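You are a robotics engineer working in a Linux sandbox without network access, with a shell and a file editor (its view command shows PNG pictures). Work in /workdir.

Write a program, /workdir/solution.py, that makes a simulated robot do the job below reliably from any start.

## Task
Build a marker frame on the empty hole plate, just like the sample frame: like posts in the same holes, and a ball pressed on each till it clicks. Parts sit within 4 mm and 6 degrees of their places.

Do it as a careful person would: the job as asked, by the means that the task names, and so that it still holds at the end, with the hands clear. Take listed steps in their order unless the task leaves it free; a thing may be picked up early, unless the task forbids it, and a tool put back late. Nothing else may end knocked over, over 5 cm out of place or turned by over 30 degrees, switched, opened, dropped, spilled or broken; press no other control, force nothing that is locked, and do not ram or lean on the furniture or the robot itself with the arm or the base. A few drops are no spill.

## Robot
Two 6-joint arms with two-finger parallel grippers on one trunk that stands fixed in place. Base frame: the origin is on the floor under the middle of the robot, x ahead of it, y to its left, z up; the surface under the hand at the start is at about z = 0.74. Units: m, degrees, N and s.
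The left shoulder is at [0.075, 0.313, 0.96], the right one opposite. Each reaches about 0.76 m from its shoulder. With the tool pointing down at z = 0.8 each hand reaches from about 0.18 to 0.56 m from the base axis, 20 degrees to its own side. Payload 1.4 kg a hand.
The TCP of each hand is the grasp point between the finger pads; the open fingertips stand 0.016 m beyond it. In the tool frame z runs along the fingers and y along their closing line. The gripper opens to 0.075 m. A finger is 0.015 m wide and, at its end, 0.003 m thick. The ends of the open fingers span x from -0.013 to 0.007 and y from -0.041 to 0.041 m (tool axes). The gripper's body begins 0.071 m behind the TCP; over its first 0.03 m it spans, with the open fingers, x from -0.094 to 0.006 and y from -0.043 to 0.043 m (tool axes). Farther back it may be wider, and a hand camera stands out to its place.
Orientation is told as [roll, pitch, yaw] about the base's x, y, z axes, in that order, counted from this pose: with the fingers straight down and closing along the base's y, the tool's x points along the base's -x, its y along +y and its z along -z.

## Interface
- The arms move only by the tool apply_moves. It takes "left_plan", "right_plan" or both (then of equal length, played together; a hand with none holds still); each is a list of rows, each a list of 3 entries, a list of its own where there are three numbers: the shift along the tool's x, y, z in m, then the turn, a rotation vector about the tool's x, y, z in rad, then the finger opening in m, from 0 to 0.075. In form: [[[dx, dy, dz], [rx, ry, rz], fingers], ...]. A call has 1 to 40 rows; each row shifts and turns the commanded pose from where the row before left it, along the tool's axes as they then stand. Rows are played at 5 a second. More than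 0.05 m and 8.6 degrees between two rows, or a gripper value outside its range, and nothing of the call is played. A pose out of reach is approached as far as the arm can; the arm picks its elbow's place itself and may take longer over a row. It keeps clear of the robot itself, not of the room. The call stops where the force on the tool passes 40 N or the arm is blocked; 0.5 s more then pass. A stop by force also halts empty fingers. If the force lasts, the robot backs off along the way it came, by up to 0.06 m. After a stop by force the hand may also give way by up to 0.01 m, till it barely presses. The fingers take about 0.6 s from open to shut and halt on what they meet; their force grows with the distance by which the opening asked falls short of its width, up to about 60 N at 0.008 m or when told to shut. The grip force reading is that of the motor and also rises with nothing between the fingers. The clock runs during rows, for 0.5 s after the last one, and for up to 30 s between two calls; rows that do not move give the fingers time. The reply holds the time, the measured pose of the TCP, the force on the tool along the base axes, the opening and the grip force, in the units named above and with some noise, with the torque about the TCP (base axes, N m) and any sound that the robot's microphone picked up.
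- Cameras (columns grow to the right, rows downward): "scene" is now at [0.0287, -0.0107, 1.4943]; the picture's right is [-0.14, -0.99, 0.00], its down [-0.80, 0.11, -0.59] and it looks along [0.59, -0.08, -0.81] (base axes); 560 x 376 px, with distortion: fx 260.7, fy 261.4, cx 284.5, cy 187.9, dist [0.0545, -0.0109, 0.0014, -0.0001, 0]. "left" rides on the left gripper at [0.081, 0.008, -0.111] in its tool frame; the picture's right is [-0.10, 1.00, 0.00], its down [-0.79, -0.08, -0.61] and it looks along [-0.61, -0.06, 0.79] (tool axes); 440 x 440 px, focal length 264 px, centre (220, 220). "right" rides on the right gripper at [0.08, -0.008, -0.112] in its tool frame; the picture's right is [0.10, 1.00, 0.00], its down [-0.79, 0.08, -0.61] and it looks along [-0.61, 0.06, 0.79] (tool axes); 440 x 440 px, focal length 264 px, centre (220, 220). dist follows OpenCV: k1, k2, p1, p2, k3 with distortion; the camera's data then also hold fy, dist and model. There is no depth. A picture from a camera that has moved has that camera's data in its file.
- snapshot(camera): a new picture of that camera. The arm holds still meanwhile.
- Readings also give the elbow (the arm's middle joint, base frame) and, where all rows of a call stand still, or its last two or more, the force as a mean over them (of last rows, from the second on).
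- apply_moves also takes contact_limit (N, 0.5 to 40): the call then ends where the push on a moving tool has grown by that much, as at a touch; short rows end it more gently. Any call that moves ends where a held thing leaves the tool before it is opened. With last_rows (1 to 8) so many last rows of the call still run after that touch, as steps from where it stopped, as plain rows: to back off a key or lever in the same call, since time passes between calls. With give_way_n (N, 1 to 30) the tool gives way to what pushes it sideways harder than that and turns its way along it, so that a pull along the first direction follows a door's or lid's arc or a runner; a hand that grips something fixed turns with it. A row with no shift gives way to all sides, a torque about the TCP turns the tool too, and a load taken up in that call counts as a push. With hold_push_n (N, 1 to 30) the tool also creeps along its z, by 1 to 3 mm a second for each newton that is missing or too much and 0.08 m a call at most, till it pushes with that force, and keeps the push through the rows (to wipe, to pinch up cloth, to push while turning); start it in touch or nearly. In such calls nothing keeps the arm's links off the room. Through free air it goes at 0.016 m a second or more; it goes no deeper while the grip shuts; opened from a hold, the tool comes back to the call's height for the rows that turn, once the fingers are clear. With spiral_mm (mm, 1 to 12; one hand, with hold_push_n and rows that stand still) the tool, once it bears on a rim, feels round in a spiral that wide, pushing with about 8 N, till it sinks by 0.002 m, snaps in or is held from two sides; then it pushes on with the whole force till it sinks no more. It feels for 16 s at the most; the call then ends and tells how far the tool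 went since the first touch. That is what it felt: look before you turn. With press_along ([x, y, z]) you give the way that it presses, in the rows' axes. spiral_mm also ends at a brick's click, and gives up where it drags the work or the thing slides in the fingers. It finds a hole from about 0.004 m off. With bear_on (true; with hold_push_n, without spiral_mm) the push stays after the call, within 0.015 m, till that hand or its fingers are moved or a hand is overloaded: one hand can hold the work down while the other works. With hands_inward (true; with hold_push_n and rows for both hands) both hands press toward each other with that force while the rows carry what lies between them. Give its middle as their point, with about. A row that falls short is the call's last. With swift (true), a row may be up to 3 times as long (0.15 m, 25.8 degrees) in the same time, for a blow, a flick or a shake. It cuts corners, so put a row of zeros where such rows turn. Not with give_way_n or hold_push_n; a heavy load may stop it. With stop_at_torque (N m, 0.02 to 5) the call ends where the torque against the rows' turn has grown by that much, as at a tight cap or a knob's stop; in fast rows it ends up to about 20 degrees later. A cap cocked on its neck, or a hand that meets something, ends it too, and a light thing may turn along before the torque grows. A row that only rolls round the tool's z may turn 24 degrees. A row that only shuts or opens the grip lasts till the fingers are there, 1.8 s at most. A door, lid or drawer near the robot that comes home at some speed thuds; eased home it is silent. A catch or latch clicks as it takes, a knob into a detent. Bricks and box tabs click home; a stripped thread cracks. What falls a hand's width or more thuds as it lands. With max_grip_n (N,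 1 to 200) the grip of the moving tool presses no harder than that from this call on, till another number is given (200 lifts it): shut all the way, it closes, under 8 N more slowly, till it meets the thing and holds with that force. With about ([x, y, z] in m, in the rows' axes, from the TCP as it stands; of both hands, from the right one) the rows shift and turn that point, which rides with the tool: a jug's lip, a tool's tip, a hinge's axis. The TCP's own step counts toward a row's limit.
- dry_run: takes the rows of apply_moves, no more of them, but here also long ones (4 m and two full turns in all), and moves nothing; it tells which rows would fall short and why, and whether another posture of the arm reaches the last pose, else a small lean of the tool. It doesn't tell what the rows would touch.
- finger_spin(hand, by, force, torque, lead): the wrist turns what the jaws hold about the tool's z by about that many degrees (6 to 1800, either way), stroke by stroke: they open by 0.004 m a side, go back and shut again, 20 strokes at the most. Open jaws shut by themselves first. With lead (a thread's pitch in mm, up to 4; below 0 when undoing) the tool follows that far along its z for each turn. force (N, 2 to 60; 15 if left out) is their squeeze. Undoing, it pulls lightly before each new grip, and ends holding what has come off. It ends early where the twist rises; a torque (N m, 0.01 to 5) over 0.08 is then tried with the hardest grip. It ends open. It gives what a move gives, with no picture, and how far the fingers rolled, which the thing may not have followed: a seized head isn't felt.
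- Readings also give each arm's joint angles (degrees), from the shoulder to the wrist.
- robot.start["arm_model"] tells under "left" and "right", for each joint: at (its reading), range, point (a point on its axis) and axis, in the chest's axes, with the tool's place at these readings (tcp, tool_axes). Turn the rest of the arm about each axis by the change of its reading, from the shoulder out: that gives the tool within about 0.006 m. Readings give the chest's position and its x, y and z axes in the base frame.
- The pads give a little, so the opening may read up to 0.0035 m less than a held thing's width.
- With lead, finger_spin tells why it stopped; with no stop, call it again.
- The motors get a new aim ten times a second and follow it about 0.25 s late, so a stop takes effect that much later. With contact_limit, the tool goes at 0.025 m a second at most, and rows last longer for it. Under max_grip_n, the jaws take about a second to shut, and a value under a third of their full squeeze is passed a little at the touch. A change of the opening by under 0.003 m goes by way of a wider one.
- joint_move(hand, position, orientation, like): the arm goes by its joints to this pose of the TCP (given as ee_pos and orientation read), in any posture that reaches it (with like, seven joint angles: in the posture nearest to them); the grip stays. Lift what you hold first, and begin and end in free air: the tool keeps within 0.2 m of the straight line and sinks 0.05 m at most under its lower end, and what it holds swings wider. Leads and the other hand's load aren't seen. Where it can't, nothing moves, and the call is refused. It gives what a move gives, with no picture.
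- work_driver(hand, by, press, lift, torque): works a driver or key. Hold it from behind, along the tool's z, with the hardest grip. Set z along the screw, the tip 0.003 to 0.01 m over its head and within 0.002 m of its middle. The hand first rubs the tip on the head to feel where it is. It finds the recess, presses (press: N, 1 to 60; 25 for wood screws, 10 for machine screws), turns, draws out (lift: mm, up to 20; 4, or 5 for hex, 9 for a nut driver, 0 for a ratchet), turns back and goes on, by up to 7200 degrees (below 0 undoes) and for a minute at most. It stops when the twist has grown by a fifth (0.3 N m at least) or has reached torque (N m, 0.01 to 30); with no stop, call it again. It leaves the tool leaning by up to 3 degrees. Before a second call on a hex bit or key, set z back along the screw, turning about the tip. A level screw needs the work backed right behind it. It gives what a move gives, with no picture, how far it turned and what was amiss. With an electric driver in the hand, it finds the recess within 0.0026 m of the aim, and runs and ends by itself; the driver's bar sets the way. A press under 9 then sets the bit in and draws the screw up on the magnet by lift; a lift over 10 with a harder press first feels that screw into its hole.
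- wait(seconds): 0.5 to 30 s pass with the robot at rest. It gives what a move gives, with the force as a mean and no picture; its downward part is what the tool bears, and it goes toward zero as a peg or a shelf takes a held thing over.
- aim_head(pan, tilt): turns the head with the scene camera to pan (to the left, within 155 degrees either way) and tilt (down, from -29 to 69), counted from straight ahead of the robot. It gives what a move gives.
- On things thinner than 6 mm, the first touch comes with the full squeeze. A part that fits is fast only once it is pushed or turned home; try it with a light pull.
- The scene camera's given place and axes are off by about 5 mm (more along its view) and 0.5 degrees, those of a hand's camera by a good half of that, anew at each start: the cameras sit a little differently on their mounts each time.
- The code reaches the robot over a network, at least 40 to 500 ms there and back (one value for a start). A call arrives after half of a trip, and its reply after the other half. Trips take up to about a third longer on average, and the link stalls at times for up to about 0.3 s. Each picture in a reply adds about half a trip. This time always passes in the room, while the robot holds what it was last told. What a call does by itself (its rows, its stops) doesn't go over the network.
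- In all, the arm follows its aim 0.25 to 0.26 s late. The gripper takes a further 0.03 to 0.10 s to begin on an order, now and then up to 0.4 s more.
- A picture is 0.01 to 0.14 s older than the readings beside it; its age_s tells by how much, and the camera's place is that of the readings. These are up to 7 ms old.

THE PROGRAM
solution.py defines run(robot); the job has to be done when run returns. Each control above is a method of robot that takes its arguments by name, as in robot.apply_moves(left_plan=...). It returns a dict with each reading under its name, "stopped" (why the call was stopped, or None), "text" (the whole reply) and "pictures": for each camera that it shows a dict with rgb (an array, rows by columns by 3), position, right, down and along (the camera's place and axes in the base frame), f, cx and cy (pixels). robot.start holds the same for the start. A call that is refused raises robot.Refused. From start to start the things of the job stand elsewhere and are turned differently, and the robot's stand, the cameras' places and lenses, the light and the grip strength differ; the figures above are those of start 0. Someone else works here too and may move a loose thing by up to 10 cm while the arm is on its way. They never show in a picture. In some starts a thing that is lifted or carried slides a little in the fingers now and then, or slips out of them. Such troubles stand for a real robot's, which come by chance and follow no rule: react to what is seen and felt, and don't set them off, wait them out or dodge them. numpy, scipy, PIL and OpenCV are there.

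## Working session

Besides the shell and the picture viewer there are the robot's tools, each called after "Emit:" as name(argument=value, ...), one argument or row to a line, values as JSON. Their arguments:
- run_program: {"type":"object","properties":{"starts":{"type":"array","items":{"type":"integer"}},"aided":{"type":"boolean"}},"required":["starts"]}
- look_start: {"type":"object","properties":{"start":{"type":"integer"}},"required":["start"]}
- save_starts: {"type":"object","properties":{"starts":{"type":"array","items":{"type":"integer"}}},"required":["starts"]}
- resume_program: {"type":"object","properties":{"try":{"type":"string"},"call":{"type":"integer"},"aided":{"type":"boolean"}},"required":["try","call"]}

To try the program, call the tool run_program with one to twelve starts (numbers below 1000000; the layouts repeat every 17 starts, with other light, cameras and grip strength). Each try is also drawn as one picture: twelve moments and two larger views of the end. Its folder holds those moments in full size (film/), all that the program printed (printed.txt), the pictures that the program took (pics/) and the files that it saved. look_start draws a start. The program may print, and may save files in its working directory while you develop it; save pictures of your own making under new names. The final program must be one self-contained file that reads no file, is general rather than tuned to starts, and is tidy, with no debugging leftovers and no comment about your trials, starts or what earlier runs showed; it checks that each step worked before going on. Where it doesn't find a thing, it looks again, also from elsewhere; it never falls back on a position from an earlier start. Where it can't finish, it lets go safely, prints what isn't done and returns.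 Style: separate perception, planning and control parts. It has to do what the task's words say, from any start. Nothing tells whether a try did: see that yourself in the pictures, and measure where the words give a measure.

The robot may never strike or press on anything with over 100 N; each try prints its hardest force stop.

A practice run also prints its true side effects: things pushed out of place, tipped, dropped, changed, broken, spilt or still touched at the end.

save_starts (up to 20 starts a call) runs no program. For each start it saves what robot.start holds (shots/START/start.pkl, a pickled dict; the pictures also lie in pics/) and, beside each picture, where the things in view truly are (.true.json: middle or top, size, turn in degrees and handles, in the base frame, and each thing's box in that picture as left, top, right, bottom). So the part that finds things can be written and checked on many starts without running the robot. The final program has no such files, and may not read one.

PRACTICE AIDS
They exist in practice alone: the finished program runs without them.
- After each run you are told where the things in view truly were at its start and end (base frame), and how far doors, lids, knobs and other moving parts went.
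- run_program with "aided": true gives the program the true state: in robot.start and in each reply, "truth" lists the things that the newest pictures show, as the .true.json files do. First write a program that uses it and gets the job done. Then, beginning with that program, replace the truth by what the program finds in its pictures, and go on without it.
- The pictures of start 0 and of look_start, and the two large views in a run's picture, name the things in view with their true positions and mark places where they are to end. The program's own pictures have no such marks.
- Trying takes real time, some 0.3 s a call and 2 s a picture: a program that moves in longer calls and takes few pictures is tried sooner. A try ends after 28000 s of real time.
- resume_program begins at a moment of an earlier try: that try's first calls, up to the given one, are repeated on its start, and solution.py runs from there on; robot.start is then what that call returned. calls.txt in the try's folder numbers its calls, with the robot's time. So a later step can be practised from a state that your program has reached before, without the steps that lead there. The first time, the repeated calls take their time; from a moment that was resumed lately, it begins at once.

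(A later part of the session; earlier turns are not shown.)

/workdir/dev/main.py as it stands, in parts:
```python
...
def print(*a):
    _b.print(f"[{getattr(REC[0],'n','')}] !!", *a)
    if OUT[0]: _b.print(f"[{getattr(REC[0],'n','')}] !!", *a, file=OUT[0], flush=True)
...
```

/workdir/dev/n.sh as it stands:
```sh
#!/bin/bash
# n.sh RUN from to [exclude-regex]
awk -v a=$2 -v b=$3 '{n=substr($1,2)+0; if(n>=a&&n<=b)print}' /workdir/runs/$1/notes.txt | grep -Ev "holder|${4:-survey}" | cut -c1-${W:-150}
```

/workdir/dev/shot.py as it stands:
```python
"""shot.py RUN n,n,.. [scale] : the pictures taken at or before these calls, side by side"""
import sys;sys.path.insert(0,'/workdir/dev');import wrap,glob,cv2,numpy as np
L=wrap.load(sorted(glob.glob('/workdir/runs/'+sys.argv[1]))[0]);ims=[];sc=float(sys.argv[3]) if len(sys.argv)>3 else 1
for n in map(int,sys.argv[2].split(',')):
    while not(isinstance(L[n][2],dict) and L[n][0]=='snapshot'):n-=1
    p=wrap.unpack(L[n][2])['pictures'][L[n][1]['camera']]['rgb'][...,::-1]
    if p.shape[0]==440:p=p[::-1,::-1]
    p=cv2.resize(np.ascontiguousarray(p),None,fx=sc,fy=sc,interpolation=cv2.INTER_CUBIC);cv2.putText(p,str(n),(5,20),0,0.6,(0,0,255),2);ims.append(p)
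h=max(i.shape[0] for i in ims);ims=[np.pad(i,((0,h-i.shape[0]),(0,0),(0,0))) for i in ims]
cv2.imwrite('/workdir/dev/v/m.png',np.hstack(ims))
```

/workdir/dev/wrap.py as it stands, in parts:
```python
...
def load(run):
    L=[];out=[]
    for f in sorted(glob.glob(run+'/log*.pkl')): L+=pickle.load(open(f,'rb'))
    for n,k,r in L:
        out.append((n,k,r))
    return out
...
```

Emit:
run_program(
  starts=[24,41,39,43,48,49,42,45],
  aided=true,
)

```text
start 24: the program ran to its end; ended at 805 s after 414 calls; force stops 0; side effects: none; picture: runs/025_start24/film.png
truly, at the start (base frame, m): hole plate middle [0.431, 0.03, 0.75], turned -178.0 degrees; short post middle [0.405, 0.277, 0.765], turned 18.0 degrees; short post middle [0.447, 0.299, 0.765], turned -92.0 degrees; medium post middle [0.524, 0.222, 0.779], turned -115.0 degrees; medium post middle [0.587, 0.24, 0.779], turned -115.0 degrees; long post middle [0.552, 0.163, 0.788], turned -115.0 degrees; long post middle [0.569, 0.202, 0.788], turned -115.0 degrees; marker ball middle [0.487, -0.056, 0.752], turned 81.0 degrees; marker ball middle [0.525, -0.106, 0.756], turned 104.0 degrees; marker ball middle [0.586, -0.145, 0.756], turned 75.0 degrees; marker ball middle [0.618, -0.288, 0.756], turned 50.0 degrees; marker ball middle [0.636, -0.232, 0.756], turned -62.0 degrees; marker ball middle [0.346, -0.119, 0.756], turned -1.0 degrees; ball holder middle [0.419, -0.14, 0.748], turned -81.0 degrees
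truly, at the end (base frame, m): hole plate middle [0.431, 0.03, 0.75], turned -178.0 degrees; short post middle [0.5, 0.079, 0.77], turned -6.0 degrees; short post middle [0.35, 0.074, 0.77], turned -135.0 degrees; medium post middle [0.354, -0.026, 0.779], turned -150.0 degrees; medium post middle [0.452, 0.027, 0.779], turned -137.0 degrees; long post middle [0.503, -0.021, 0.788], turned -162.0 degrees; long post middle [0.403, -0.025, 0.788], turned -179.0 degrees; marker ball middle [0.354, -0.027, 0.82], turned 156.0 degrees; marker ball middle [0.403, -0.025, 0.838], turned 110.0 degrees; marker ball middle [0.504, -0.021, 0.838], turned 88.0 degrees; marker ball middle [0.452, 0.027, 0.82], turned 74.0 degrees; marker ball middle [0.5, 0.079, 0.802], turned -20.0 degrees; marker ball middle [0.35, 0.074, 0.802], turned 40.0 degrees; ball holder middle [0.419, -0.14, 0.748], turned -81.0 degrees; post holder middle [0.546, 0.212, 0.75], turned -115.0 degrees
[414] !! The frame is complete.

start 41: the program ran to its end; ended at 876 s after 435 calls; force stops 0; side effects: none; picture: runs/025_start41/film.png
truly, at the start (base frame, m): hole plate middle [0.431, 0.03, 0.75], turned -178.0 degrees; short post middle [0.405, 0.277, 0.765], turned 18.0 degrees; short post middle [0.447, 0.299, 0.765], turned -92.0 degrees; medium post middle [0.524, 0.222, 0.779], turned -115.0 degrees; medium post middle [0.587, 0.24, 0.779], turned -115.0 degrees; long post middle [0.552, 0.163, 0.788], turned -115.0 degrees; long post middle [0.569, 0.202, 0.788], turned -115.0 degrees; marker ball middle [0.487, -0.056, 0.752], turned 81.0 degrees; marker ball middle [0.525, -0.106, 0.756], turned 104.0 degrees; marker ball middle [0.586, -0.145, 0.756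], turned 75.0 degrees; marker ball middle [0.618, -0.288, 0.756], turned 50.0 degrees; marker ball middle [0.636, -0.232, 0.756], turned -62.0 degrees; marker ball middle [0.346, -0.119, 0.756], turned -1.0 degrees; post holder middle [0.546, 0.212, 0.75], turned -115.0 degrees; ball holder middle [0.419, -0.14, 0.748], turned -81.0 degrees
truly, at the end (base frame, m): hole plate middle [0.431, 0.03, 0.75], turned -178.0 degrees; short post middle [0.5, 0.079, 0.77], turned -6.0 degrees; short post middle [0.35, 0.073, 0.77], turned -136.0 degrees; medium post middle [0.354, -0.026, 0.779], turned -150.0 degrees; medium post middle [0.452, 0.027, 0.779], turned -138.0 degrees; long post middle [0.503, -0.021, 0.788], turned -168.0 degrees; long post middle [0.403, -0.025, 0.788], turned -174.0 degrees; marker ball middle [0.354, -0.026, 0.82], turned 173.0 degrees; marker ball middle [0.404, -0.025, 0.838], turned 110.0 degrees; marker ball middle [0.503, -0.021, 0.838], turned 87.0 degrees; marker ball middle [0.452, 0.027, 0.82], turned 73.0 degrees; marker ball middle [0.5, 0.079, 0.802], turned -26.0 degrees; marker ball middle [0.35, 0.073, 0.802], turned 35.0 degrees; ball holder middle [0.419, -0.14, 0.748], turned -81.0 degrees; post holder middle [0.545, 0.212, 0.75], turned -115.0 degrees
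[435] !! The frame is complete.

start 39: the program ran to its end; ended at 764 s after 439 calls; force stops 0; side effects: none; picture: runs/025_start39/film.png
truly, at the start (base frame, m): hole plate middle [0.531, 0.088, 0.75], turned -85.0 degrees; short post middle [0.657, 0.112, 0.765], turned 112.0 degrees; short post middle [0.489, 0.421, 0.765], turned 137.0 degrees; medium post middle [0.437, 0.329, 0.779], turned -108.0 degrees; medium post middle [0.498, 0.354, 0.779], turned -108.0 degrees; long post middle [0.472, 0.274, 0.788], turned -108.0 degrees; long post middle [0.485, 0.314, 0.788], turned -108.0 degrees; marker ball middle [0.429, -0.232, 0.768], turned -157.0 degrees; marker ball middle [0.614, -0.2, 0.756], turned -98.0 degrees; marker ball middle [0.491, -0.281, 0.756], turned 158.0 degrees; marker ball middle [0.416, 0.091, 0.756], turned 83.0 degrees; marker ball middle [0.405, -0.035, 0.751], turned -79.0 degrees; marker ball middle [0.629, -0.154, 0.756], turned -169.0 degrees; post holder middle [0.461, 0.321, 0.75], turned -108.0 degrees; ball holder middle [0.434, -0.17, 0.748], turned -82.0 degrees
truly, at the end (base frame, m): hole plate middle [0.531, 0.088, 0.75], turned -85.0 degrees; short post middle [0.492, 0.006, 0.77], turned 95.0 degrees; short post middle [0.479, 0.155, 0.77], turned 101.0 degrees; medium post middle [0.591, 0.014, 0.779], turned -143.0 degrees; medium post middle [0.533, 0.109, 0.779], turned 173.0 degrees; long post middle [0.579, 0.163, 0.788], turned 169.0 degrees; long post middle [0.587, 0.064, 0.788], turned -129.0 degrees; marker ball middle [0.492, 0.006, 0.802], turned -131.0 degrees; marker ball middle [0.587, 0.064, 0.838], turned -123.0 degrees; marker ball middle [0.479, 0.155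, 0.802], turned -153.0 degrees; marker ball middle [0.533, 0.109, 0.82], turned 88.0 degrees; marker ball middle [0.579, 0.163, 0.838], turned 58.0 degrees; marker ball middle [0.591, 0.014, 0.82], turned -139.0 degrees; post holder middle [0.46, 0.322, 0.75], turned -108.0 degrees; ball holder middle [0.434, -0.17, 0.748], turned -82.0 degrees
[439] !! The frame is complete.

start 43: the program ran to its end; ended at 963 s after 508 calls; force stops 0; side effects: none; picture: runs/025_start43/film.png
truly, at the start (base frame, m): hole plate middle [0.459, 0.076, 0.75], turned 0.0 degrees; short post middle [0.657, 0.291, 0.765], turned -54.0 degrees; short post middle [0.689, 0.188, 0.765], turned 109.0 degrees; medium post middle [0.515, 0.251, 0.779], turned -85.0 degrees; medium post middle [0.561, 0.297, 0.779], turned -85.0 degrees; long post middle [0.568, 0.213, 0.788], turned -85.0 degrees; long post middle [0.564, 0.255, 0.788], turned -85.0 degrees; marker ball middle [0.438, -0.306, 0.756], turned 91.0 degrees; marker ball middle [0.44, -0.18, 0.756], turned -43.0 degrees; marker ball middle [0.558, -0.314, 0.756], turned 87.0 degrees; marker ball middle [0.644, 0.007, 0.756], turned 94.0 degrees; marker ball middle [0.413, -0.038, 0.756], turned -121.0 degrees; ball holder middle [0.513, -0.161, 0.748], turned -114.0 degrees
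truly, at the end (base frame, m): hole plate middle [0.456, 0.08, 0.75], turned -3.0 degrees; short post middle [0.532, 0.03, 0.77], turned -93.0 degrees; short post middle [0.383, 0.038, 0.77], turned 110.0 degrees; medium post middle [0.435, 0.085, 0.779], turned -111.0 degrees; medium post middle [0.538, 0.13, 0.779], turned -40.0 degrees; long post middle [0.388, 0.138, 0.788], turned -110.0 degrees; long post middle [0.488, 0.132, 0.788], turned -66.0 degrees; marker ball middle [0.533, 0.03, 0.802], turned 123.0 degrees; marker ball middle [0.382, 0.038, 0.803], turned 52.0 degrees; marker ball middle [0.388, 0.139, 0.839], turned 100.0 degrees; marker ball middle [0.435, 0.085, 0.82], turned -166.0 degrees; marker ball middle [0.538, 0.13, 0.82], turned 99.0 degrees; marker ball middle [0.488, 0.132, 0.838], turned -100.0 degrees; post holder middle [0.539, 0.253, 0.75], turned -85.0 degrees; ball holder middle [0.512, -0.161, 0.748], turned -114.0 degrees
[210] !! the ball has moved
[451] !! the left arm was stopped: stopped in row 10 (left hand): the held thing left the tool; the commanded pose is now the measured one
[508] !! The frame is complete.

start 48: the program ran to its end; ended at 896 s after 531 calls; force stops 0; side effects: none; picture: runs/025_start48/film.png
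truly, at the start (base frame, m): hole plate middle [0.553, -0.088, 0.75], turned -89.0 degrees; short post middle [0.748, 0.136, 0.765], turned 39.0 degrees; short post middle [0.376, 0.035, 0.765], turned 125.0 degrees; medium post middle [0.513, 0.169, 0.779], turned -74.0 degrees; medium post middle [0.55, 0.223, 0.779], turned -74.0 degrees; long post middle [0.573, 0.142, 0.788], turned -74.0 degrees; long post middle [0.561, 0.183, 0.788], turned -74.0 degrees; marker ball middle [0.403, -0.073, 0.756], turned -21.0 degrees; marker ball middle [0.422, -0.374, 0.756], turned -91.0 degrees; marker ball middle [0.583, -0.415, 0.756], turned -109.0 degrees; marker ball middle [0.644, -0.28, 0.756], turned 44.0 degrees; marker ball middle [0.418, -0.2, 0.756], turned 81.0 degrees; marker ball middle [0.528, -0.238, 0.756], turned -170.0 degrees; post holder middle [0.537, 0.176, 0.75], turned -74.0 degrees; ball holder middle [0.572, -0.31, 0.748], turned -104.0 degrees
truly, at the end (base frame, m): hole plate middle [0.553, -0.088, 0.75], turned -89.0 degrees; short post middle [0.509, -0.168, 0.77], turned -1.0 degrees; short post middle [0.506, -0.019, 0.77], turned 107.0 degrees; medium post middle [0.609, -0.166, 0.779], turned -110.0 degrees; medium post middle [0.557, -0.067, 0.779], turned -86.0 degrees; long post middle [0.608, -0.116, 0.788], turned -103.0 degrees; long post middle [0.606, -0.016, 0.788], turned -85.0 degrees; marker ball middle [0.509, -0.168, 0.802], turned -38.0 degrees; marker ball middle [0.606, -0.016, 0.838], turned -48.0 degrees; marker ball middle [0.609, -0.166, 0.82], turned -91.0 degrees; marker ball middle [0.608, -0.116, 0.838], turned 103.0 degrees; marker ball middle [0.506, -0.019, 0.802], turned 99.0 degrees; marker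 ball middle [0.557, -0.067, 0.82], turned -158.0 degrees; ball holder middle [0.572, -0.31, 0.748], turned -104.0 degrees; post holder middle [0.538, 0.176, 0.75], turned -73.0 degrees
[329] !! the ball has moved
[531] !! The frame is complete.

start 49: the program ran to its end; ended at 895 s after 422 calls; force stops 0; side effects: none; picture: runs/025_start49/film.png
truly, at the start (base frame, m): hole plate middle [0.494, 0.068, 0.75], turned 31.0 degrees; short post middle [0.521, 0.367, 0.765], turned -33.0 degrees; short post middle [0.349, 0.298, 0.765], turned -138.0 degrees; medium post middle [0.464, 0.277, 0.779], turned -90.0 degrees; medium post middle [0.514, 0.319, 0.779], turned -90.0 degrees; long post middle [0.514, 0.235, 0.788], turned -90.0 degrees; long post middle [0.514, 0.277, 0.788], turned -90.0 degrees; marker ball middle [0.642, -0.109, 0.756], turned 10.0 degrees; marker ball middle [0.592, -0.248, 0.756], turned 68.0 degrees; marker ball middle [0.644, -0.166, 0.756], turned -92.0 degrees; marker ball middle [0.402, -0.145, 0.756], turned 133.0 degrees; marker ball middle [0.614, -0.086, 0.754], turned -94.0 degrees; marker ball middle [0.461, -0.096, 0.756], turned 130.0 degrees; post holder middle [0.489, 0.277, 0.75], turned -90.0 degrees
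truly, at the end (base frame, m): hole plate middle [0.494, 0.068, 0.75], turned 31.0 degrees; short post middle [0.456, -0.008, 0.77], turned -82.0 degrees; short post middle [0.585, 0.069, 0.77], turned -129.0 degrees; medium post middle [0.534, 0.154, 0.779], turned -101.0 degrees; medium post middle [0.474, 0.06, 0.779], turned -120.0 degrees; long post middle [0.405, 0.078, 0.788], turned -79.0 degrees; long post middle [0.491, 0.129, 0.788], turned -72.0 degrees; marker ball middle [0.474, 0.06, 0.82], turned 51.0 degrees; marker ball middle [0.405, 0.078, 0.838], turned 110.0 degrees; marker ball middle [0.585, 0.069, 0.802], turned -68.0 degrees; marker ball middle [0.534, 0.154, 0.82], turned -179.0 degrees; marker ball middle [0.491, 0.129, 0.838], turned 2.0 degrees; marker ball middle [0.456, -0.008, 0.802], turned 167.0 degrees; post holder middle [0.489, 0.277, 0.75], turned -90.0 degrees; ball holder middle [0.525, -0.14, 0.748], turned -90.0 degrees
[422] !! The frame is complete.

start 42: the program ran to its end; ended at 797 s after 402 calls; force stops 1, the hardest at 40 N; side effects: none; picture: runs/025_start42/film.png
truly, at the start (base frame, m): hole plate middle [0.546, -0.042, 0.75], turned -91.0 degrees; short post middle [0.44, 0.317, 0.765], turned -148.0 degrees; short post middle [0.402, 0.329, 0.765], turned 112.0 degrees; medium post middle [0.474, 0.198, 0.779], turned -122.0 degrees; long post middle [0.494, 0.135, 0.788], turned -122.0 degrees; long post middle [0.517, 0.171, 0.788], turned -122.0 degrees; marker ball middle [0.419, -0.054, 0.756], turned -118.0 degrees; marker ball middle [0.435, -0.255, 0.756], turned -164.0 degrees; marker ball middle [0.626, -0.274, 0.756], turned 155.0 degrees; marker ball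 middle [0.447, -0.19, 0.756], turned -54.0 degrees; marker ball middle [0.521, -0.249, 0.768], turned -68.0 degrees; post holder middle [0.495, 0.184, 0.75], turned -122.0 degrees; ball holder middle [0.535, -0.263, 0.748], turned -92.0 degrees
truly, at the end (base frame, m): hole plate middle [0.546, -0.042, 0.75], turned -91.0 degrees; short post middle [0.501, 0.03, 0.77], turned -179.0 degrees; short post middle [0.498, -0.12, 0.77], turned 64.0 degrees; medium post middle [0.599, -0.122, 0.779], turned -145.0 degrees; medium post middle [0.55, -0.021, 0.779], turned -146.0 degrees; long post middle [0.599, -0.072, 0.788], turned -141.0 degrees; long post middle [0.601, 0.028, 0.788], turned -152.0 degrees; marker ball middle [0.501, 0.03, 0.802], turned -105.0 degrees; marker ball middle [0.498, -0.12, 0.802], turned -145.0 degrees; marker ball middle [0.599, -0.122, 0.82], turned 179.0 degrees; marker ball middle [0.55, -0.021, 0.82], turned -88.0 degrees; marker ball middle [0.601, 0.028, 0.838], turned -30.0 degrees; marker ball middle [0.599, -0.072, 0.838], turned -27.0 degrees; ball holder middle [0.535, -0.263, 0.748], turned -92.0 degrees; post holder middle [0.495, 0.183, 0.75], turned -122.0 degrees
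[402] !! The frame is complete.

start 45: the program ran to its end; ended at 913 s after 485 calls; force stops 0; side effects: none; picture: runs/025_start45/film.png
truly, at the start (base frame, m): hole plate middle [0.555, 0.087, 0.75], turned -83.0 degrees; short post middle [0.386, 0.403, 0.765], turned 104.0 degrees; short post middle [0.416, -0.012, 0.765], turned 74.0 degrees; medium post middle [0.386, 0.29, 0.779], turned -65.0 degrees; medium post middle [0.414, 0.349, 0.779], turned -65.0 degrees; long post middle [0.449, 0.273, 0.788], turned -65.0 degrees; long post middle [0.432, 0.311, 0.788], turned -65.0 degrees; marker ball middle [0.601, -0.063, 0.756], turned 12.0 degrees; marker ball middle [0.412, 0.187, 0.756], turned -174.0 degrees; marker ball middle [0.523, -0.055, 0.756], turned -64.0 degrees; marker ball middle [0.443, -0.125, 0.756], turned -105.0 degrees; marker ball middle [0.634, -0.116, 0.756], turned -9.0 degrees; marker ball middle [0.413, -0.179, 0.756], turned -128.0 degrees; post holder middle [0.409, 0.301, 0.75], turned -65.0 degrees; ball holder middle [0.525, -0.14, 0.748], turned -90.0 degrees
truly, at the end (base frame, m): hole plate middle [0.555, 0.087, 0.75], turned -83.0 degrees; short post middle [0.5, 0.152, 0.77], turned 67.0 degrees; short post middle [0.519, 0.003, 0.77], turned 68.0 degrees; medium post middle [0.556, 0.109, 0.779], turned -84.0 degrees; medium post middle [0.618, 0.016, 0.779], turned -76.0 degrees; long post middle [0.599, 0.165, 0.788], turned -76.0 degrees; long post middle [0.612, 0.065, 0.788], turned -77.0 degrees; marker ball middle [0.519, 0.003, 0.802], turned 23.0 degrees; marker ball middle [0.5, 0.152, 0.802], turned -174.0 degrees; marker ball middle [0.599, 0.165, 0.838],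 turned -69.0 degrees; marker ball middle [0.556, 0.109, 0.82], turned -75.0 degrees; marker ball middle [0.618, 0.016, 0.82], turned -3.0 degrees; marker ball middle [0.612, 0.065, 0.838], turned -122.0 degrees; post holder middle [0.409, 0.301, 0.75], turned -66.0 degrees; ball holder middle [0.525, -0.14, 0.748], turned -90.0 degrees
[423] !! the ball at A3 does not go on
[485] !! The frame is complete.
```

```bash
cd /workdir; W=150 bash dev/n.sh 025_start43 195 510 "survey|refit|steer|held|plate [0-9]|post 0|post 1|settle|study|truth| at 0"
```

```text
[195]l dipped [-0.62 -0.24 -9.75]  F=[-0. -0. -1.] w=11.4 
[196]l gap [-0.11  0.07  5.42]  F=[-0. -0. -1.] w=11.4 
[198]l pushed 4 [-1.33  0.94 -2.02]  F=[ 1. -1.  3.] w=11.4 
[199]l gap [-0.12  0.1  -0.68]  F=[ 1. -1.  3.] w=11.4 
[206] MOVE 1 b@[640.    8.5 760. ] ball at D3 42.00 5.09 True None 
[210] !! the ball has moved
[218] MOVE 1 b@[644.5  86.  760. ] ball at D3 39.00 4.58 True None 
[223] MOVE 1 b@[412. -36. 760.] ball at C3 15.00 0.58 True None 
[229]l gripping [-0.81 -0.34  4.63] [-0.26  0.02 -0.97] 
[230]l gripped  F=[ 0. -0.  0.] w=22.5 
[238]l dipped [-0.12  0.68 -5.54]  F=[-1. -0.  2.] w=22.5 
[239]l gap [-0.6   0.81  3.71]  F=[-1. -0.  2.] w=22.5 
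[240]l pushed 9 [-2.24  1.16 -5.98]  F=[ 0.  1. 10.] w=22.5 snap
[247] MOVE -1 b@[ 554.  -308.5  760. ] ball at A3 25.00 1.50 True None 
[254]r gripping [-3.17  0.75  2.75] [-0.42 -0.02 -0.91] 
[255]r gripped  F=[0. 0. 0.] w=22.9 
[272]r dipped [ 0.39  1.46 -1.27]  F=[-1. -2.  2.] w=22.9 
[273]r gap [-0.2   0.62  8.5 ]  F=[-1. -2.  2.] w=22.9 
[274]r pushed 5 [-0.38  0.99 -3.09]  F=[-1. -1.  8.] w=22.9 
[275]r gap [-0.16  0.67  8.4 ]  F=[-1. -1.  8.] w=22.9 
[286]r dipped [ 0.78  1.24 -3.9 ]  F=[-2. -2. -0.] w=22.9 
[287]r gap [1.81 2.24 5.67]  F=[-2. -2. -0.] w=22.9 
[288]r pushed 9 [-1.59 -1.59 -4.43]  F=[ 1.  1. 10.] w=22.9 
[289]r pushed 14 [-2.21 -2.48 -9.48]  F=[-0. -1. 16.] w=22.9 snap
[296] MOVE -1 b@[ 436.5 -178.   760. ] ball at A1 10.00 0.77 True None 
[300]r gripping [-1.58  0.02  3.79] [-0.17 -0.   -0.99] 
[301]r gripped  F=[-1. -0. -1.] w=22.8 
[310]r dipped [-0.88 -1.27 -5.74]  F=[-2. -2.  2.] w=22.8 
[311]r gap [ 0.   -0.35  3.46]  F=[-2. -2.  2.] w=22.8 
[312]r pushed 9 [-1.28 -0.34 -2.54]  F=[-1.  0. 10.] w=22.8 
[313]r pushed 14 [-1.34 -0.68 -6.74]  F=[-0. -0. 15.] w=22.8 snap
[320] MOVE -1 b@[ 434.5 -302.   760. ] ball at D1 33.00 2.32 True None 
[328]r gripping [-2.45 -0.4   4.57] [-0.54 -0.   -0.84] 
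[329]r gripped  F=[0. 1. 0.] w=22.9 
[337]r dipped [ 1.42 -0.16 -2.75]  F=[-1. -0.  0.] w=22.9 
[338]r gap [1.46 0.9  6.88]  F=[-1. -0.  0.] w=22.9 
[339]r pushed 9 [-2.48 -2.86 -8.82]  F=[1. 1. 7.] w=22.9 snap
[346] MOVE -1 b@[ 556. -208.  760.] ball at B2 25.00 1.45 True None 
[351] MOVE -1 b@[ 565.  -209.3  752. ]ax[ 0.9  -0.33  0.29] ball at B2 91.00 42.11 False None 
[355]r gripping [2.45 0.09 9.08] [-1.    0.03  0.02] 
[356]r gripped  F=[-0.  0. -1.] w=22.1 
[357]r SET DOWN b@[ 360. -220.  752.]ax[0.89 0.35 0.29] 17.46 
[360]r down [-0.76  0.07 -0.38]  F=[-2. -0.  5.] w=22.1 
[366] MOVE -1 b@[ 360. -220.  752.]ax[0.89 0.35 0.29] ball at B2 46.13 16.04 False None 
[372]r gripping [3.18 0.68 7.89] [-0.73  0.03 -0.68] 
[373]r gripped  F=[-0.  0.  0.] w=22.4 
[374]r SET DOWN b@[320. 220. 760.] 0.49 
[377]r down [0.3  2.24 0.38]  F=[0. 0. 1.] w=22.4 
[384] MOVE 1 b@[320. 220. 760.] ball at B2 5.00 0.47 True None 
[391]l gripping [0.91 0.38 4.06] [-0.1 -0.  -1. ] 
[392]l gripped  F=[0. 1. 0.] w=22.5 
[400]l dipped [-0.62  0.79 -4.97]  F=[-1.  0.  2.] w=22.5 
[401]l gap [-0.22  0.5   4.63]  F=[-1.  0.  2.] w=22.5 
[402]l pushed 9 [-0.84  0.45 -5.79]  F=[ 1. -0. 10.] w=22.5 snap
[409] MOVE 1 b@[654.7  90.6 752. ]ax[0.24 0.93 0.29] ball at D3 84.07 54.74 False None 
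[418]l gripping [1.87 3.48 8.8 ] [-0.36  0.93 -0.06] 
[419]l gripped  F=[-1. -0. -1.] w=31.4 
[420]l SET DOWN b@[ 360. -180.  752.]ax[0.74 0.6  0.32] 17.82 
[423]l down [ 0.21 -3.12  0.16]  F=[ 0. -0.  0.] w=31.4 
[429] MOVE -1 b@[ 360. -180.  752.]ax[0.74 0.6  0.32] ball at D3 44.22 16.66 False None 
[433]r gripping [ 1.56 -0.58 10.15] [-0.72 -0.02 -0.7 ] 
[434]r gripped  F=[-0.  1. -0.] w=21.7 
[435]r SET DOWN b@[ 360. -100.  760.] 0.55 
[438]r down [ 3.44  1.78 -0.29]  F=[ 1. -0.  1.] w=21.7 
[444] MOVE 1 b@[ 360. -100.  760.] ball at D3 15.00 1.24 True None 
[448]l gripping [-0.71  1.08  5.79] [-0.26  0.   -0.97] 
[449]l gripped  F=[ 1. -1.  1.] w=22.2 
[472] inspect short post at A1 [0.74 0.99 0.86] 
[472] inspect ball at A1 [1.   0.79 0.99 1.  ] 
[472] inspect short post at D1 [0.95 0.99 0.98 1.  ] 
[472] inspect ball at D1 [0.99 0.89 0.97 0.98] 
[472] inspect medium post at B2 [0.84 0.98 1.   1.  ] 
[472] inspect ball at B2 [1.   0.94 1.   0.98] 
[472] inspect long post at A3 [0.77 1.   1.   1.  ] 
[472] inspect ball at A3 [1.   0.96 0.98] 
[472] inspect long post at C3 [1. 1. 1. 1.] 
[472] inspect ball at C3 [1.   0.99 0.97] 
[472] inspect medium post at D3 [0.08 1.   1.   0.44] 
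[472] inspect ball at D3 [0.05 0.06 0.   0.52] 
[473] MOVE 1 b@[ 364. -104.  760.] ball at D3 30.00 17.04 True None 
[477]l gripping [-1.59 -0.9   3.25] [-0.5   0.01 -0.87] 
[478]l gripped  F=[-0. -0. -1.] w=22.4 
[487]l dipped [ 0.22 -0.43 -4.39]  F=[-2.  1.  1.] w=22.4 
[488]l gap [-0.19  0.41  4.57]  F=[-2.  1.  1.] w=22.4 
[489]l pushed 9 [-2.82  0.63 -7.69]  F=[0. 0. 8.] w=22.4 snap
[508] inspect short post at A1 [0.72 0.99 0.88] 
[508] inspect ball at A1 [1.   0.87 1.   1.  ] 
[508] inspect short post at D1 [0.95 0.97 0.98 1.  ] 
[508] inspect ball at D1 [0.99 0.94 0.99 0.97] 
[508] inspect medium post at B2 [0.85 0.98 1.   1.  ] 
[508] inspect ball at B2 [1.   0.94 0.99 1.  ] 
[508] inspect long post at A3 [0.77 1.   1.   1.  ] 
[508] inspect ball at A3 [1.   0.99 0.98] 
[508] inspect long post at C3 [1. 1. 1. 1.] 
[508] inspect ball at C3 [1.   0.99 0.98] 
[508] inspect medium post at D3 [0.08 0.94 1.   0.54] 
[508] inspect ball at D3 [1.   1.   0.94 1.  ] 
[508] !! The frame is complete.
```

```bash
cd /workdir; grep -n "STOPPED\|OFF\|CREEP\|SEARCH\|PLATE MOVED\|WIDE" runs/025_*/notes.txt | cut -c6-190 | sed 's/notes.txt:[0-9]*://'
```

```text
025_start39/[251]r STOPPED stopped in row 5 (right hand): the arm was blocked; the commanded pose is now the measured one t: 410.5 left_ee_pos: [0.2694, 0.3941, 0.9627] le
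025_start39/[317] WIDE REFIT 0.58 [-0.99  1.   -6.45] 0.41 
025_start39/[324] WIDE REFIT 0.56 [ 5.08 -1.29 -4.12] 3.25 
025_start39/[326] WIDE REFIT 0.46 [12.93 -2.98 -2.84] 3.81 
025_start39/[328] WIDE REFIT 0.53 [-4.58 -0.81 -1.16] 6.72 
025_start39/[385]r STOPPED stopped in row 5 (right hand): the arm was blocked; the commanded pose is now the measured one t: 655.6 left_ee_pos: [0.2667, 0.3972, 0.962] lef
025_start42/[136]r STOPPED stopped in row 4 (right hand): the force on the tool passed its limit at 40 N (the readings are from after the stop); the commanded pose is now 
025_start42/[382]l STOPPED stopped in row 5 (left hand): the arm was blocked; the commanded pose is now the measured one t: 738.8 left_ee_pos: [0.6014, 0.0352, 0.839] left
025_start43/[451]l STOPPED stopped in row 10 (left hand): the held thing left the tool; the commanded pose is now the measured one t: 830.2 left_ee_pos: [0.4387, -0.0254, 
025_start45/[231]r STOPPED stopped in row 5 (right hand): the arm was blocked; the commanded pose is now the measured one t: 424.9 left_ee_pos: [0.2675, 0.3968, 0.961] lef
025_start48/[43]r OFF [ 0.08 -1.15  1.2  -1.23  0.28  0.32] 
025_start48/[131]r OFF [ 0.06 -1.07  1.16 -0.22 -0.62  0.13] 
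025_start48/[137]r CREEP [-0.02  0.3   0.82 -0.19  0.04  0.02] 
025_start48/[139]r CREEP [ 0.1  -0.77  1.12  0.02  0.01 -0.  ] 
025_start48/[209]l OFF [ 0.12 -1.05  1.74 -0.82 -0.01  0.54] 
025_start48/[212]l OFF [-0.07  0.81 -1.5   0.45 -0.12 -0.02] 
025_start48/[222]l CREEP [-0.01  1.59 -1.23  0.27 -0.01 -0.02] 
025_start48/[224]l CREEP [-0.08 -0.29  0.48 -0.24 -0.    0.01] 
025_start48/[228]l CREEP [ 0.03 -0.07  0.88  0.63 -0.02  0.  ] 
025_start48/[230]l CREEP [-0.01 -0.69  1.03 -0.19 -0.    0.01] 
025_start48/[232]l CREEP [ 0.03  0.27 -0.45 -0.68  0.03 -0.  ] 
025_start48/[236]l CREEP [ 0.08  1.27 -0.9   0.22  0.01  0.01] 
025_start48/[238]l CREEP [-0.01 -0.11 -0.83  0.08 -0.04 -0.01] 
025_start49/[235]r STOPPED stopped in row 5 (right hand): the arm was blocked; the commanded pose is now the measured one t: 460.9 left_ee_pos: [0.2747, 0.3945, 0.9598] le
025_start49/[261] WIDE REFIT 0.76 [10.21 -1.57 -9.87] 3.70 
025_start49/[412]l OFF [-0.05 -0.75  1.8  -0.91  0.01  0.01] 
```

```bash
cd /workdir; cat > dev/plate_tr.py <<'E'
"""plate_tr.py RUN [name..] : calls at which a thing's truth changes"""
import sys;sys.path.insert(0,'/workdir/dev');import wrap,glob,numpy as np
L=wrap.load(sorted(glob.glob('/workdir/runs/'+sys.argv[1]))[0]);last={}
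for n,(k,kw,r) in enumerate(L):
    if isinstance(r,dict):
        for t in r.get('truth') or []:
            if t['name'] in (sys.argv[2:] or ['hole plate','post holder','ball holder']):
                v=(t['centre'],t['yaw'],t['tilt'])
                if last.get(t['name'])!=v: print(n,k,t['name'],v)
                last[t['name']]=v
E
python3 dev/plate_tr.py 025_start43; W=170 bash dev/n.sh 025_start42 122 150 "survey|refit"; W=170 bash dev/n.sh 025_start45 365 425 "survey|refit|plate [0-9]"
```

```text
0 start hole plate ([0.459, 0.076, 0.75], 0.0, 0)
0 start ball holder ([0.513, -0.161, 0.748], -114.0, 0)
2 apply_moves post holder ([0.54, 0.253, 0.75], -85.0, 0)
60 apply_moves post holder ([0.539, 0.253, 0.75], -85.0, 0)
357 apply_moves ball holder ([0.512, -0.161, 0.748], -114.0, 0)
375 apply_moves hole plate ([0.456, 0.08, 0.75], -3.0, 0)
[122]r plate 7 [-0.01 -0.6  -0.05] [ 0.01  0.05 -0.02] 
[122]r held [-0.13 -0.12 -0.02] size cue z -0.13 view 50.55 
[122]r steer [ 6.05 -0.45  0.21] 
[122]       truth [('hole p', [0.546, -0.042, 0.75], 0), ('long p', [0.602, -0.07, 0.808], 2)] thought [0.6103, -0.0704, 0.8115] 
[123]r dipped [0.1  1.17 0.12]  F=[-3. -2.  1.] w=11.5 
[124]r plate 7 [-0.52  0.21 -0.81] [-0.07  0.07  0.03] 
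[124]r held [0.08 0.08 0.01] size cue z -0.08 view 50.10 
[124]r gap [ 0.53  0.53 15.82]  F=[-3. -2.  1.] w=11.5 
[125]r pushed 5 [-1.53  0.43 -1.46]  F=[-1.  0.  8.] w=11.5 
[126]r plate 7 [-2.18 -0.63 -2.14] [-0.22  0.35  0.12] 
[126]r held [-0.01 -0.01 -0.  ] size cue z -0.13 view 49.81 
[126]r gap [ 0.61  0.6  15.76]  F=[-1.  0.  8.] w=11.5 
[126]       truth [('hole p', [0.546, -0.042, 0.75], 0), ('long p', [0.601, -0.071, 0.803], 2)] thought [0.6078, -0.0704, 0.8044] 
[126]r held [-0.24  0.07  1.16] size cue z 0.66 view 49.81 
[129]r plate 7 [-0.3   0.48  0.29] [-0.02 -0.03  0.03] 
[129]r held [-0.01 -0.02 -0.  ] size cue z -0.52 view 49.65 
[131]r plate 7 [-0.36  0.81  0.35] [-0.06 -0.06  0.1 ] 
[131]r held [0.15 0.05 0.03] size cue z 0.38 view 49.60 
[131]r steer [ 5.28 -6.38 -0.57] 
[132]r steer [ 4.8   1.39 -0.8 ] 
[133]r steer [ 5.16 -0.92 -0.1 ] 
[134]r steer [ 5.31  0.57 -0.04] 
[135]r plate 7 [-0.19  0.08 -0.03] [-0.07  0.    0.02] 
[135]r held [-0.25 -0.13 -0.05] size cue z -0.38 view 50.96 
[135]r steer [5.82 0.77 0.5 ] 
[135]       truth [('hole p', [0.546, -0.042, 0.75], 0), ('long p', [0.601, -0.07, 0.809], 2)] thought [0.6108, -0.0692, 0.8118] 
[136]r STOPPED stopped in row 4 (right hand): the force on the tool passed its limit at 40 N (the readings are from after the stop); the commanded pose is now the measure
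[136]r dipped [ 0.77  0.83 -0.46]  F=[-1. -0.  1.] w=11.5 
[137]r plate 7 [-0.44 -0.12 -0.47] [-0.04  0.05  0.03] 
[137]r held [0.06 0.12 0.01] size cue z -0.08 view 50.42 
[137]r gap [ 0.96  1.09 15.  ]  F=[-1. -0.  1.] w=11.5 
[139]r pushed 5 [-0.91 -0.07 -2.58]  F=[-1. -0.  8.] w=11.5 
[140]r plate 7 [-2.06 -1.02 -2.27] [-0.19  0.42  0.02] 
[140]r held [-0.01  0.   -0.  ] size cue z -0.19 view 50.03 
[140]r gap [ 1.01  1.15 14.93]  F=[-1. -0.  8.] w=11.5 
[140]       truth [('hole p', [0.546, -0.042, 0.75], 0), ('long p', [0.6, -0.071, 0.803], 2)] thought [0.6083, -0.0704, 0.8034] 
[140]r held [ 0.02 -0.02 -0.1 ] size cue z -0.30 view 50.04 
[143]r plate 7 [ 0.58 -0.61  0.35] [ 0.01 -0.05 -0.06] 
[143]r held [-0.05 -0.14 -0.  ] size cue z -0.38 view 49.99 
[145]r plate 7 [ 0.16 -0.57  0.11] [ 0.01 -0.01 -0.05] 
[145]r held [-0.06  0.09 -0.02] size cue z -0.51 view 50.45 
[145]r steer [10.57 -3.13  0.16] 
[146]r steer [10.68  1.65  0.4 ] 
[147]r steer [10.6  -0.78  0.78] 
[148]r plate 7 [-0.22 -0.04  0.02] [-0.    0.    0.05] 
[148]r held [-0.19 -0.06 -0.04] size cue z -0.26 view 50.93 
[148]r steer [10.77 -0.61  0.08] 
[148]       truth [('hole p', [0.546, -0.042, 0.75], 0), ('long p', [0.602, -0.071, 0.813], 2)] thought [0.6111, -0.0696, 0.816] 
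[149]r dipped [ -1.67  -0.59 -14.42]  F=[-0.  0. -0.] w=11.5 
[150]r plate 7 [-0.37  0.17 -0.01] [-0.02  0.01 -0.  ] 
[150]r held [-0.28 -0.04 -0.06] size cue z -0.53 view 49.31 
[150]r gap [-1.29 -0.7   0.83]  F=[-0.  0. -0.] w=11.5 
[365]l steer [11.68 -0.55  0.76] 
[366]l held [ 0.02 -0.2   0.  ] size cue z 0.86 view 57.08 
[366] post 0.85 [ 0.98 -0.28  0.01] 
[366]l steer [11.16 -0.11  0.16] 
[366]       truth [('hole p', [0.555, 0.087, 0.75], 0), ('long p', [0.599, 0.165, 0.788], 0), ('marker', [0.604, 0.163, 0.858], 1)] thought [0.6041, 0.1641, 0.8618] 
[367]l dipped [ 3.13 -1.09 -0.79]  F=[-2.  1.  2.] w=22.5 
[368]l held [ 0.08 -0.4   0.02] size cue z 1.26 view 56.35 
[368] post 0.85 [ 4.02 -0.92 -0.1 ] 
[368]l gap [-1.01 -0.54  9.05]  F=[-2.  1.  2.] w=22.5 
[369]l pushed 5 [ 1.67 -1.23 -2.23]  F=[0. 0. 7.] w=22.5 
[370]l held [0.01 0.09 0.01] size cue z 1.29 view 56.07 
[370] post 0.82 [ 3.53 -0.84 -0.11] 
[370]l gap [-0.98 -0.4   8.81]  F=[0. 0. 7.] w=22.5 
[370]       truth [('hole p', [0.555, 0.087, 0.75], 0), ('long p', [0.6, 0.164, 0.788], 2), ('marker', [0.605, 0.163, 0.847], 0)] thought [0.6038, 0.1632, 0.8486] 
[370]l held [ 0.15 -0.11 -0.3 ] size cue z 1.09 view 56.07 
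[373]l held [-0.04  0.36 -0.  ] size cue z 0.88 view 56.11 
[373] post 0.77 [ 0.78 -0.31  0.01] 
[375]l held [-0.22 -0.29 -0.13] size cue z 0.64 view 55.63 
[375] post 0.74 [ 1.12 -0.48  0.  ] 
[375]l steer [ 4.31 -2.79  0.34] 
[376]l steer [ 4.29  0.66 -0.  ] 
[377]l held [0.37 0.22 0.19] size cue z 1.29 view 56.20 
[377] post 0.77 [ 0.79 -0.26  0.01] 
[377]l steer [3.87 1.18 0.26] 
[378]l steer [ 3.7  -0.31  0.52] 
[379]l held [ 0.14 -0.25  0.05] size cue z 1.74 view 55.77 
[379] post 0.74 [ 0.79 -0.25  0.01] 
[379]l steer [ 3.8  -0.52  0.44] 
[379]       truth [('hole p', [0.555, 0.087, 0.75], 0), ('long p', [0.599, 0.165, 0.788], 0), ('marker', [0.603, 0.163, 0.851], 0)] thought [0.6023, 0.1647, 0.8546] 
[380]l dipped [ 1.18 -1.23 -1.07]  F=[-1.  0.  2.] w=22.5 
[381]l held [-0.44  0.11 -0.21] size cue z 0.81 view 55.82 
[381] post 0.79 [ 3.18 -0.89 -0.07] 
[381]l gap [-1.37  0.06  9.25]  F=[-1.  0.  2.] w=22.5 
[382]l pushed 5 [ 0.1  -1.13 -2.7 ]  F=[ 0. -0.  7.] w=22.5 
[383]l held [ 0.07 -0.02  0.03] size cue z 0.93 view 55.52 
[383] post 0.74 [ 2.47 -0.63 -0.05] 
[383]l gap [-0.78 -0.26  8.92]  F=[ 0. -0.  7.] w=22.5 
[383]       truth [('hole p', [0.555, 0.087, 0.75], 0), ('long p', [0.6, 0.164, 0.788], 1), ('marker', [0.604, 0.163, 0.847], 0)] thought [0.6025, 0.1641, 0.8487] 
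[383]l held [ 0.07  0.   -0.13] size cue z 0.85 view 55.52 
[386]l held [-0.06  0.48 -0.01] size cue z 0.65 view 55.46 
[386] post 0.77 [ 0.92 -0.26  0.01] 
[388]l held [ 0.08 -0.39  0.02] size cue z 0.89 view 55.55 
[388] post 0.74 [ 1.13 -0.27  0.01] 
[388]l steer [ 5.16 -2.45  0.6 ] 
[389]l steer [4.84 0.23 0.84] 
[390]l steer [ 4.81  0.54 -0.52] 
[391]l held [0.01 0.24 0.02] size cue z 0.84 view 56.11 
[391] post 0.74 [ 0.97 -0.41  0.01] 
[391]l steer [ 5.29  0.48 -0.78] 
[391]       truth [('hole p', [0.555, 0.087, 0.75], 0), ('long p', [0.599, 0.165, 0.788], 0), ('marker', [0.604, 0.164, 0.852], 0)] thought [0.6039, 0.1646, 0.8561] 
[392]l dipped [ 3.72 -0.31 -0.32]  F=[-2.  0.  3.] w=22.5 
[393]l held [ 0.22 -0.06  0.11] size cue z 1.36 view 56.05 
[393] post 0.79 [ 4.2  -1.27 -0.12] 
[393]l gap [-0.4   0.79  9.11]  F=[-2.  0.  3.] w=22.5 
[394]l pushed 5 [ 2.72 -0.07 -1.82]  F=[0. 0. 7.] w=22.5 
[395]l held [-1.56 -0.04 -0.79] size cue z -2.71 view 56.49 
[395] post 0.77 [ 3.84 -1.1  -0.12] 
[395]l gap [ 0.9   0.36 10.3 ]  F=[0. 0. 7.] w=22.5 
[395]       truth [('hole p', [0.555, 0.087, 0.75], 0), ('long p', [0.601, 0.164, 0.788], 2), ('marker', [0.606, 0.163, 0.847], 0)] thought [0.6057, 0.1639, 0.8502] 
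[395]l held [ 1.38 -0.03  0.71] size cue z 1.03 view 55.88 
[398]l held [-0.01  0.24  0.01] size cue z 0.83 view 55.96 
[398] post 0.87 [ 0.83 -0.36  0.01] 
[400]l held [ 0.07 -0.26  0.02] size cue z 1.16 view 55.59 
[400] post 0.77 [ 0.93 -0.33  0.01] 
[400]l steer [ 5.27 -1.35 -0.37] 
[401]l steer [ 4.93 -0.8  -0.31] 
[402]l held [ 0.1  -0.11  0.04] size cue z 1.34 view 55.62 
[402] post 0.77 [ 1.08 -0.29  0.  ] 
[402]l steer [ 5.18 -1.14 -0.14] 
[403]l steer [ 5.33  1.19 -0.03] 
[404]l steer [ 5.27  1.17 -0.1 ] 
[405]l steer [ 5.4  -0.5  -0.16] 
[406]l held [0.1  0.25 0.06] size cue z 1.53 view 55.71 
[406] post 0.74 [ 1.07 -0.38  0.01] 
[406]l steer [ 5.32 -0.43 -0.38] 
[406]       truth [('hole p', [0.555, 0.087, 0.75], 0), ('long p', [0.599, 0.165, 0.788], 0), ('marker', [0.604, 0.164, 0.852], 0)] thought [0.6031, 0.1638, 0.856] 
[407]l dipped [ 1.9  -0.36 -0.67]  F=[-2.  1.  2.] w=22.5 
[408]l held [-0.28 -0.2  -0.15] size cue z 1.04 view 55.72 
[408] post 0.72 [ 3.48 -1.02 -0.08] 
[408]l gap [-0.89  0.46  9.19]  F=[-2.  1.  2.] w=22.5 
[409]l pushed 5 [ 1.13  0.16 -2.49]  F=[-2.  2.  7.] w=22.5 
[410]l held [-0.1   0.09 -0.05] size cue z 0.79 view 55.50 
[410] post 0.74 [ 3.06 -0.87 -0.08] 
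[410]l gap [-0.53  0.33  9.11]  F=[-2.  2.  7.] w=22.5 
[410]       truth [('hole p', [0.555, 0.087, 0.75], 0), ('long p', [0.6, 0.164, 0.788], 2), ('marker', [0.605, 0.163, 0.847], 1)] thought [0.6037, 0.1636, 0.8488] 
[410]l held [-0.09  0.02  0.17] size cue z 0.93 view 55.50 
[413]l held [0.09 0.17 0.05] size cue z 0.95 view 55.55 
[413] post 0.82 [ 0.4  -0.12  0.01] 
[415]l held [-0.13 -0.15 -0.07] size cue z 0.85 view 55.58 
[415] post 0.77 [ 0.88 -0.05  0.01] 
[415]l steer [ 5.85 -3.81  1.01] 
[416]l steer [6.25 0.17 0.19] 
[417]l held [0.15 0.19 0.09] size cue z 0.96 view 56.40 
[417] post 0.82 [ 0.88 -0.27  0.01] 
[417]l steer [ 5.86  0.24 -0.49] 
[417]       truth [('hole p', [0.555, 0.087, 0.75], 0), ('long p', [0.599, 0.165, 0.788], 0), ('marker', [0.604, 0.164, 0.853], 0)] thought [0.6035, 0.1645, 0.8571] 
[418]l dipped [ 4.13 -0.44 -1.02]  F=[0. 0. 4.] w=22.5 
[419]l held [ 0.15 -0.2   0.06] size cue z 1.39 view 56.11 
[419] post 0.82 [ 4.28 -1.02 -0.12] 
[419]l gap [-0.38  0.23  9.  ]  F=[0. 0. 4.] w=22.5 
[420]l pushed 5 [ 3.11 -0.2  -2.55]  F=[-1.  1.  8.] w=22.5 
[421]l held [-1.55 -0.03 -0.79] size cue z -2.70 view 56.52 
[421] post 0.79 [ 3.89 -0.87 -0.11] 
[421]l gap [ 0.94 -0.23 10.24]  F=[-1.  1.  8.] w=22.5 
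[421]       truth [('hole p', [0.555, 0.087, 0.75], 0), ('long p', [0.601, 0.164, 0.788], 3), ('marker', [0.606, 0.163, 0.847], 0)] thought [0.606, 0.1638, 0.8501] 
[421]l held [ 1.54 -0.06  0.55] size cue z 1.06 view 55.88 
[423] !! the ball at A3 does not go on
```

```bash
cd /workdir; W=170 bash dev/n.sh 025_start45 344 371 "survey"; python3 dev/shot.py 025_start45 366,370,421 1; python3 - <<'E'
import cv2,numpy as np
m=cv2.imread('/workdir/dev/v/m.png')
c=[cv2.resize(m[190:400,i*440+130:i*440+310],None,fx=3.4,fy=3.4,interpolation=cv2.INTER_CUBIC) for i in range(3)]
cv2.imwrite('/workdir/dev/v/m.png',np.hstack(c))
E
```

```text
[345] refit 0.78 
[345]r held [-0.72  0.21 -0.39] size cue z -1.21 view 52.88 
[346]r down [ 1.5   2.12 -0.47]  F=[-0. -1.  1.] w=22.4 
[352] MOVE 1 b@[380.  60. 760.] ball at A3 30.00 2.01 True None 
[354] settle 763.15 3.19 -3.15 margin 31.91 
[354] study 1.00 0.76 b@[380.7  63.1 760. ] 
[356]l at 0.72 b@[382.3  63.2 760. ] [-0.88  0.69  0.56] 
[356]l steer [-0.41 -1.54  2.53] 
[357]l steer [-0.24 -1.34  0.8 ] 
[358]l at 0.75 b@[382.4  62.8 760. ] [-1.15  0.91  0.73] 
[358]l steer [-0.48 -1.24  0.55] 
[358] settle 758.43 3.17 1.57 margin 80.85 
[358]l gripping [-2.62  0.56  3.99] [-0.5   0.01 -0.87] 
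[359]l gripped  F=[-1. -0.  1.] w=22.5 
[362]l plate 5 [ 0.31  0.82 -0.22] [ 0.02 -0.02  0.08] 
[362] refit 0.90 
[362]l held [0.64 0.22 0.33] size cue z 0.91 view 55.78 
[362] post 0.79 [ 0.28 -0.11  0.01] 
[364]l plate 5 [ 0.21  1.04 -0.48] [ 0.04 -0.01  0.03] 
[364] refit 0.86 
[364]l held [0.08 0.1  0.04] size cue z 1.02 view 56.35 
[364] post 0.79 [ 1.25 -0.32  0.  ] 
[364]l steer [11.18 -3.82 -0.02] 
[365]l steer [11.68 -0.55  0.76] 
[366]l plate 5 [ 0.09  0.15 -0.11] [-0.   -0.07 -0.03] 
[366] refit 0.68 
[366]l held [ 0.02 -0.2   0.  ] size cue z 0.86 view 57.08 
[366] post 0.85 [ 0.98 -0.28  0.01] 
[366]l steer [11.16 -0.11  0.16] 
[366]       truth [('hole p', [0.555, 0.087, 0.75], 0), ('long p', [0.599, 0.165, 0.788], 0), ('marker', [0.604, 0.163, 0.858], 1)] thought [0.6041, 0.1641, 0.8618] 
[367]l dipped [ 3.13 -1.09 -0.79]  F=[-2.  1.  2.] w=22.5 
[368]l plate 4 [-0.16  0.15 -0.87] [ 0.06  0.04 -0.07] 
[368] refit 0.61 
[368]l held [ 0.08 -0.4   0.02] size cue z 1.26 view 56.35 
[368] post 0.85 [ 4.02 -0.92 -0.1 ] 
[368]l gap [-1.01 -0.54  9.05]  F=[-2.  1.  2.] w=22.5 
[369]l pushed 5 [ 1.67 -1.23 -2.23]  F=[0. 0. 7.] w=22.5 
[370]l plate 4 [-1.64  0.05 -1.96] [ 0.16  0.39 -0.13] 
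[370] refit 0.55 
[370]l held [0.01 0.09 0.01] size cue z 1.29 view 56.07 
[370] post 0.82 [ 3.53 -0.84 -0.11] 
[370]l gap [-0.98 -0.4   8.81]  F=[0. 0. 7.] w=22.5 
[370]       truth [('hole p', [0.555, 0.087, 0.75], 0), ('long p', [0.6, 0.164, 0.788], 2), ('marker', [0.605, 0.163, 0.847], 0)] thought [0.6038, 0.1632, 0.8486] 
[370] refit 0.65 
[370]l held [ 0.15 -0.11 -0.3 ] size cue z 1.09 view 56.07 
```

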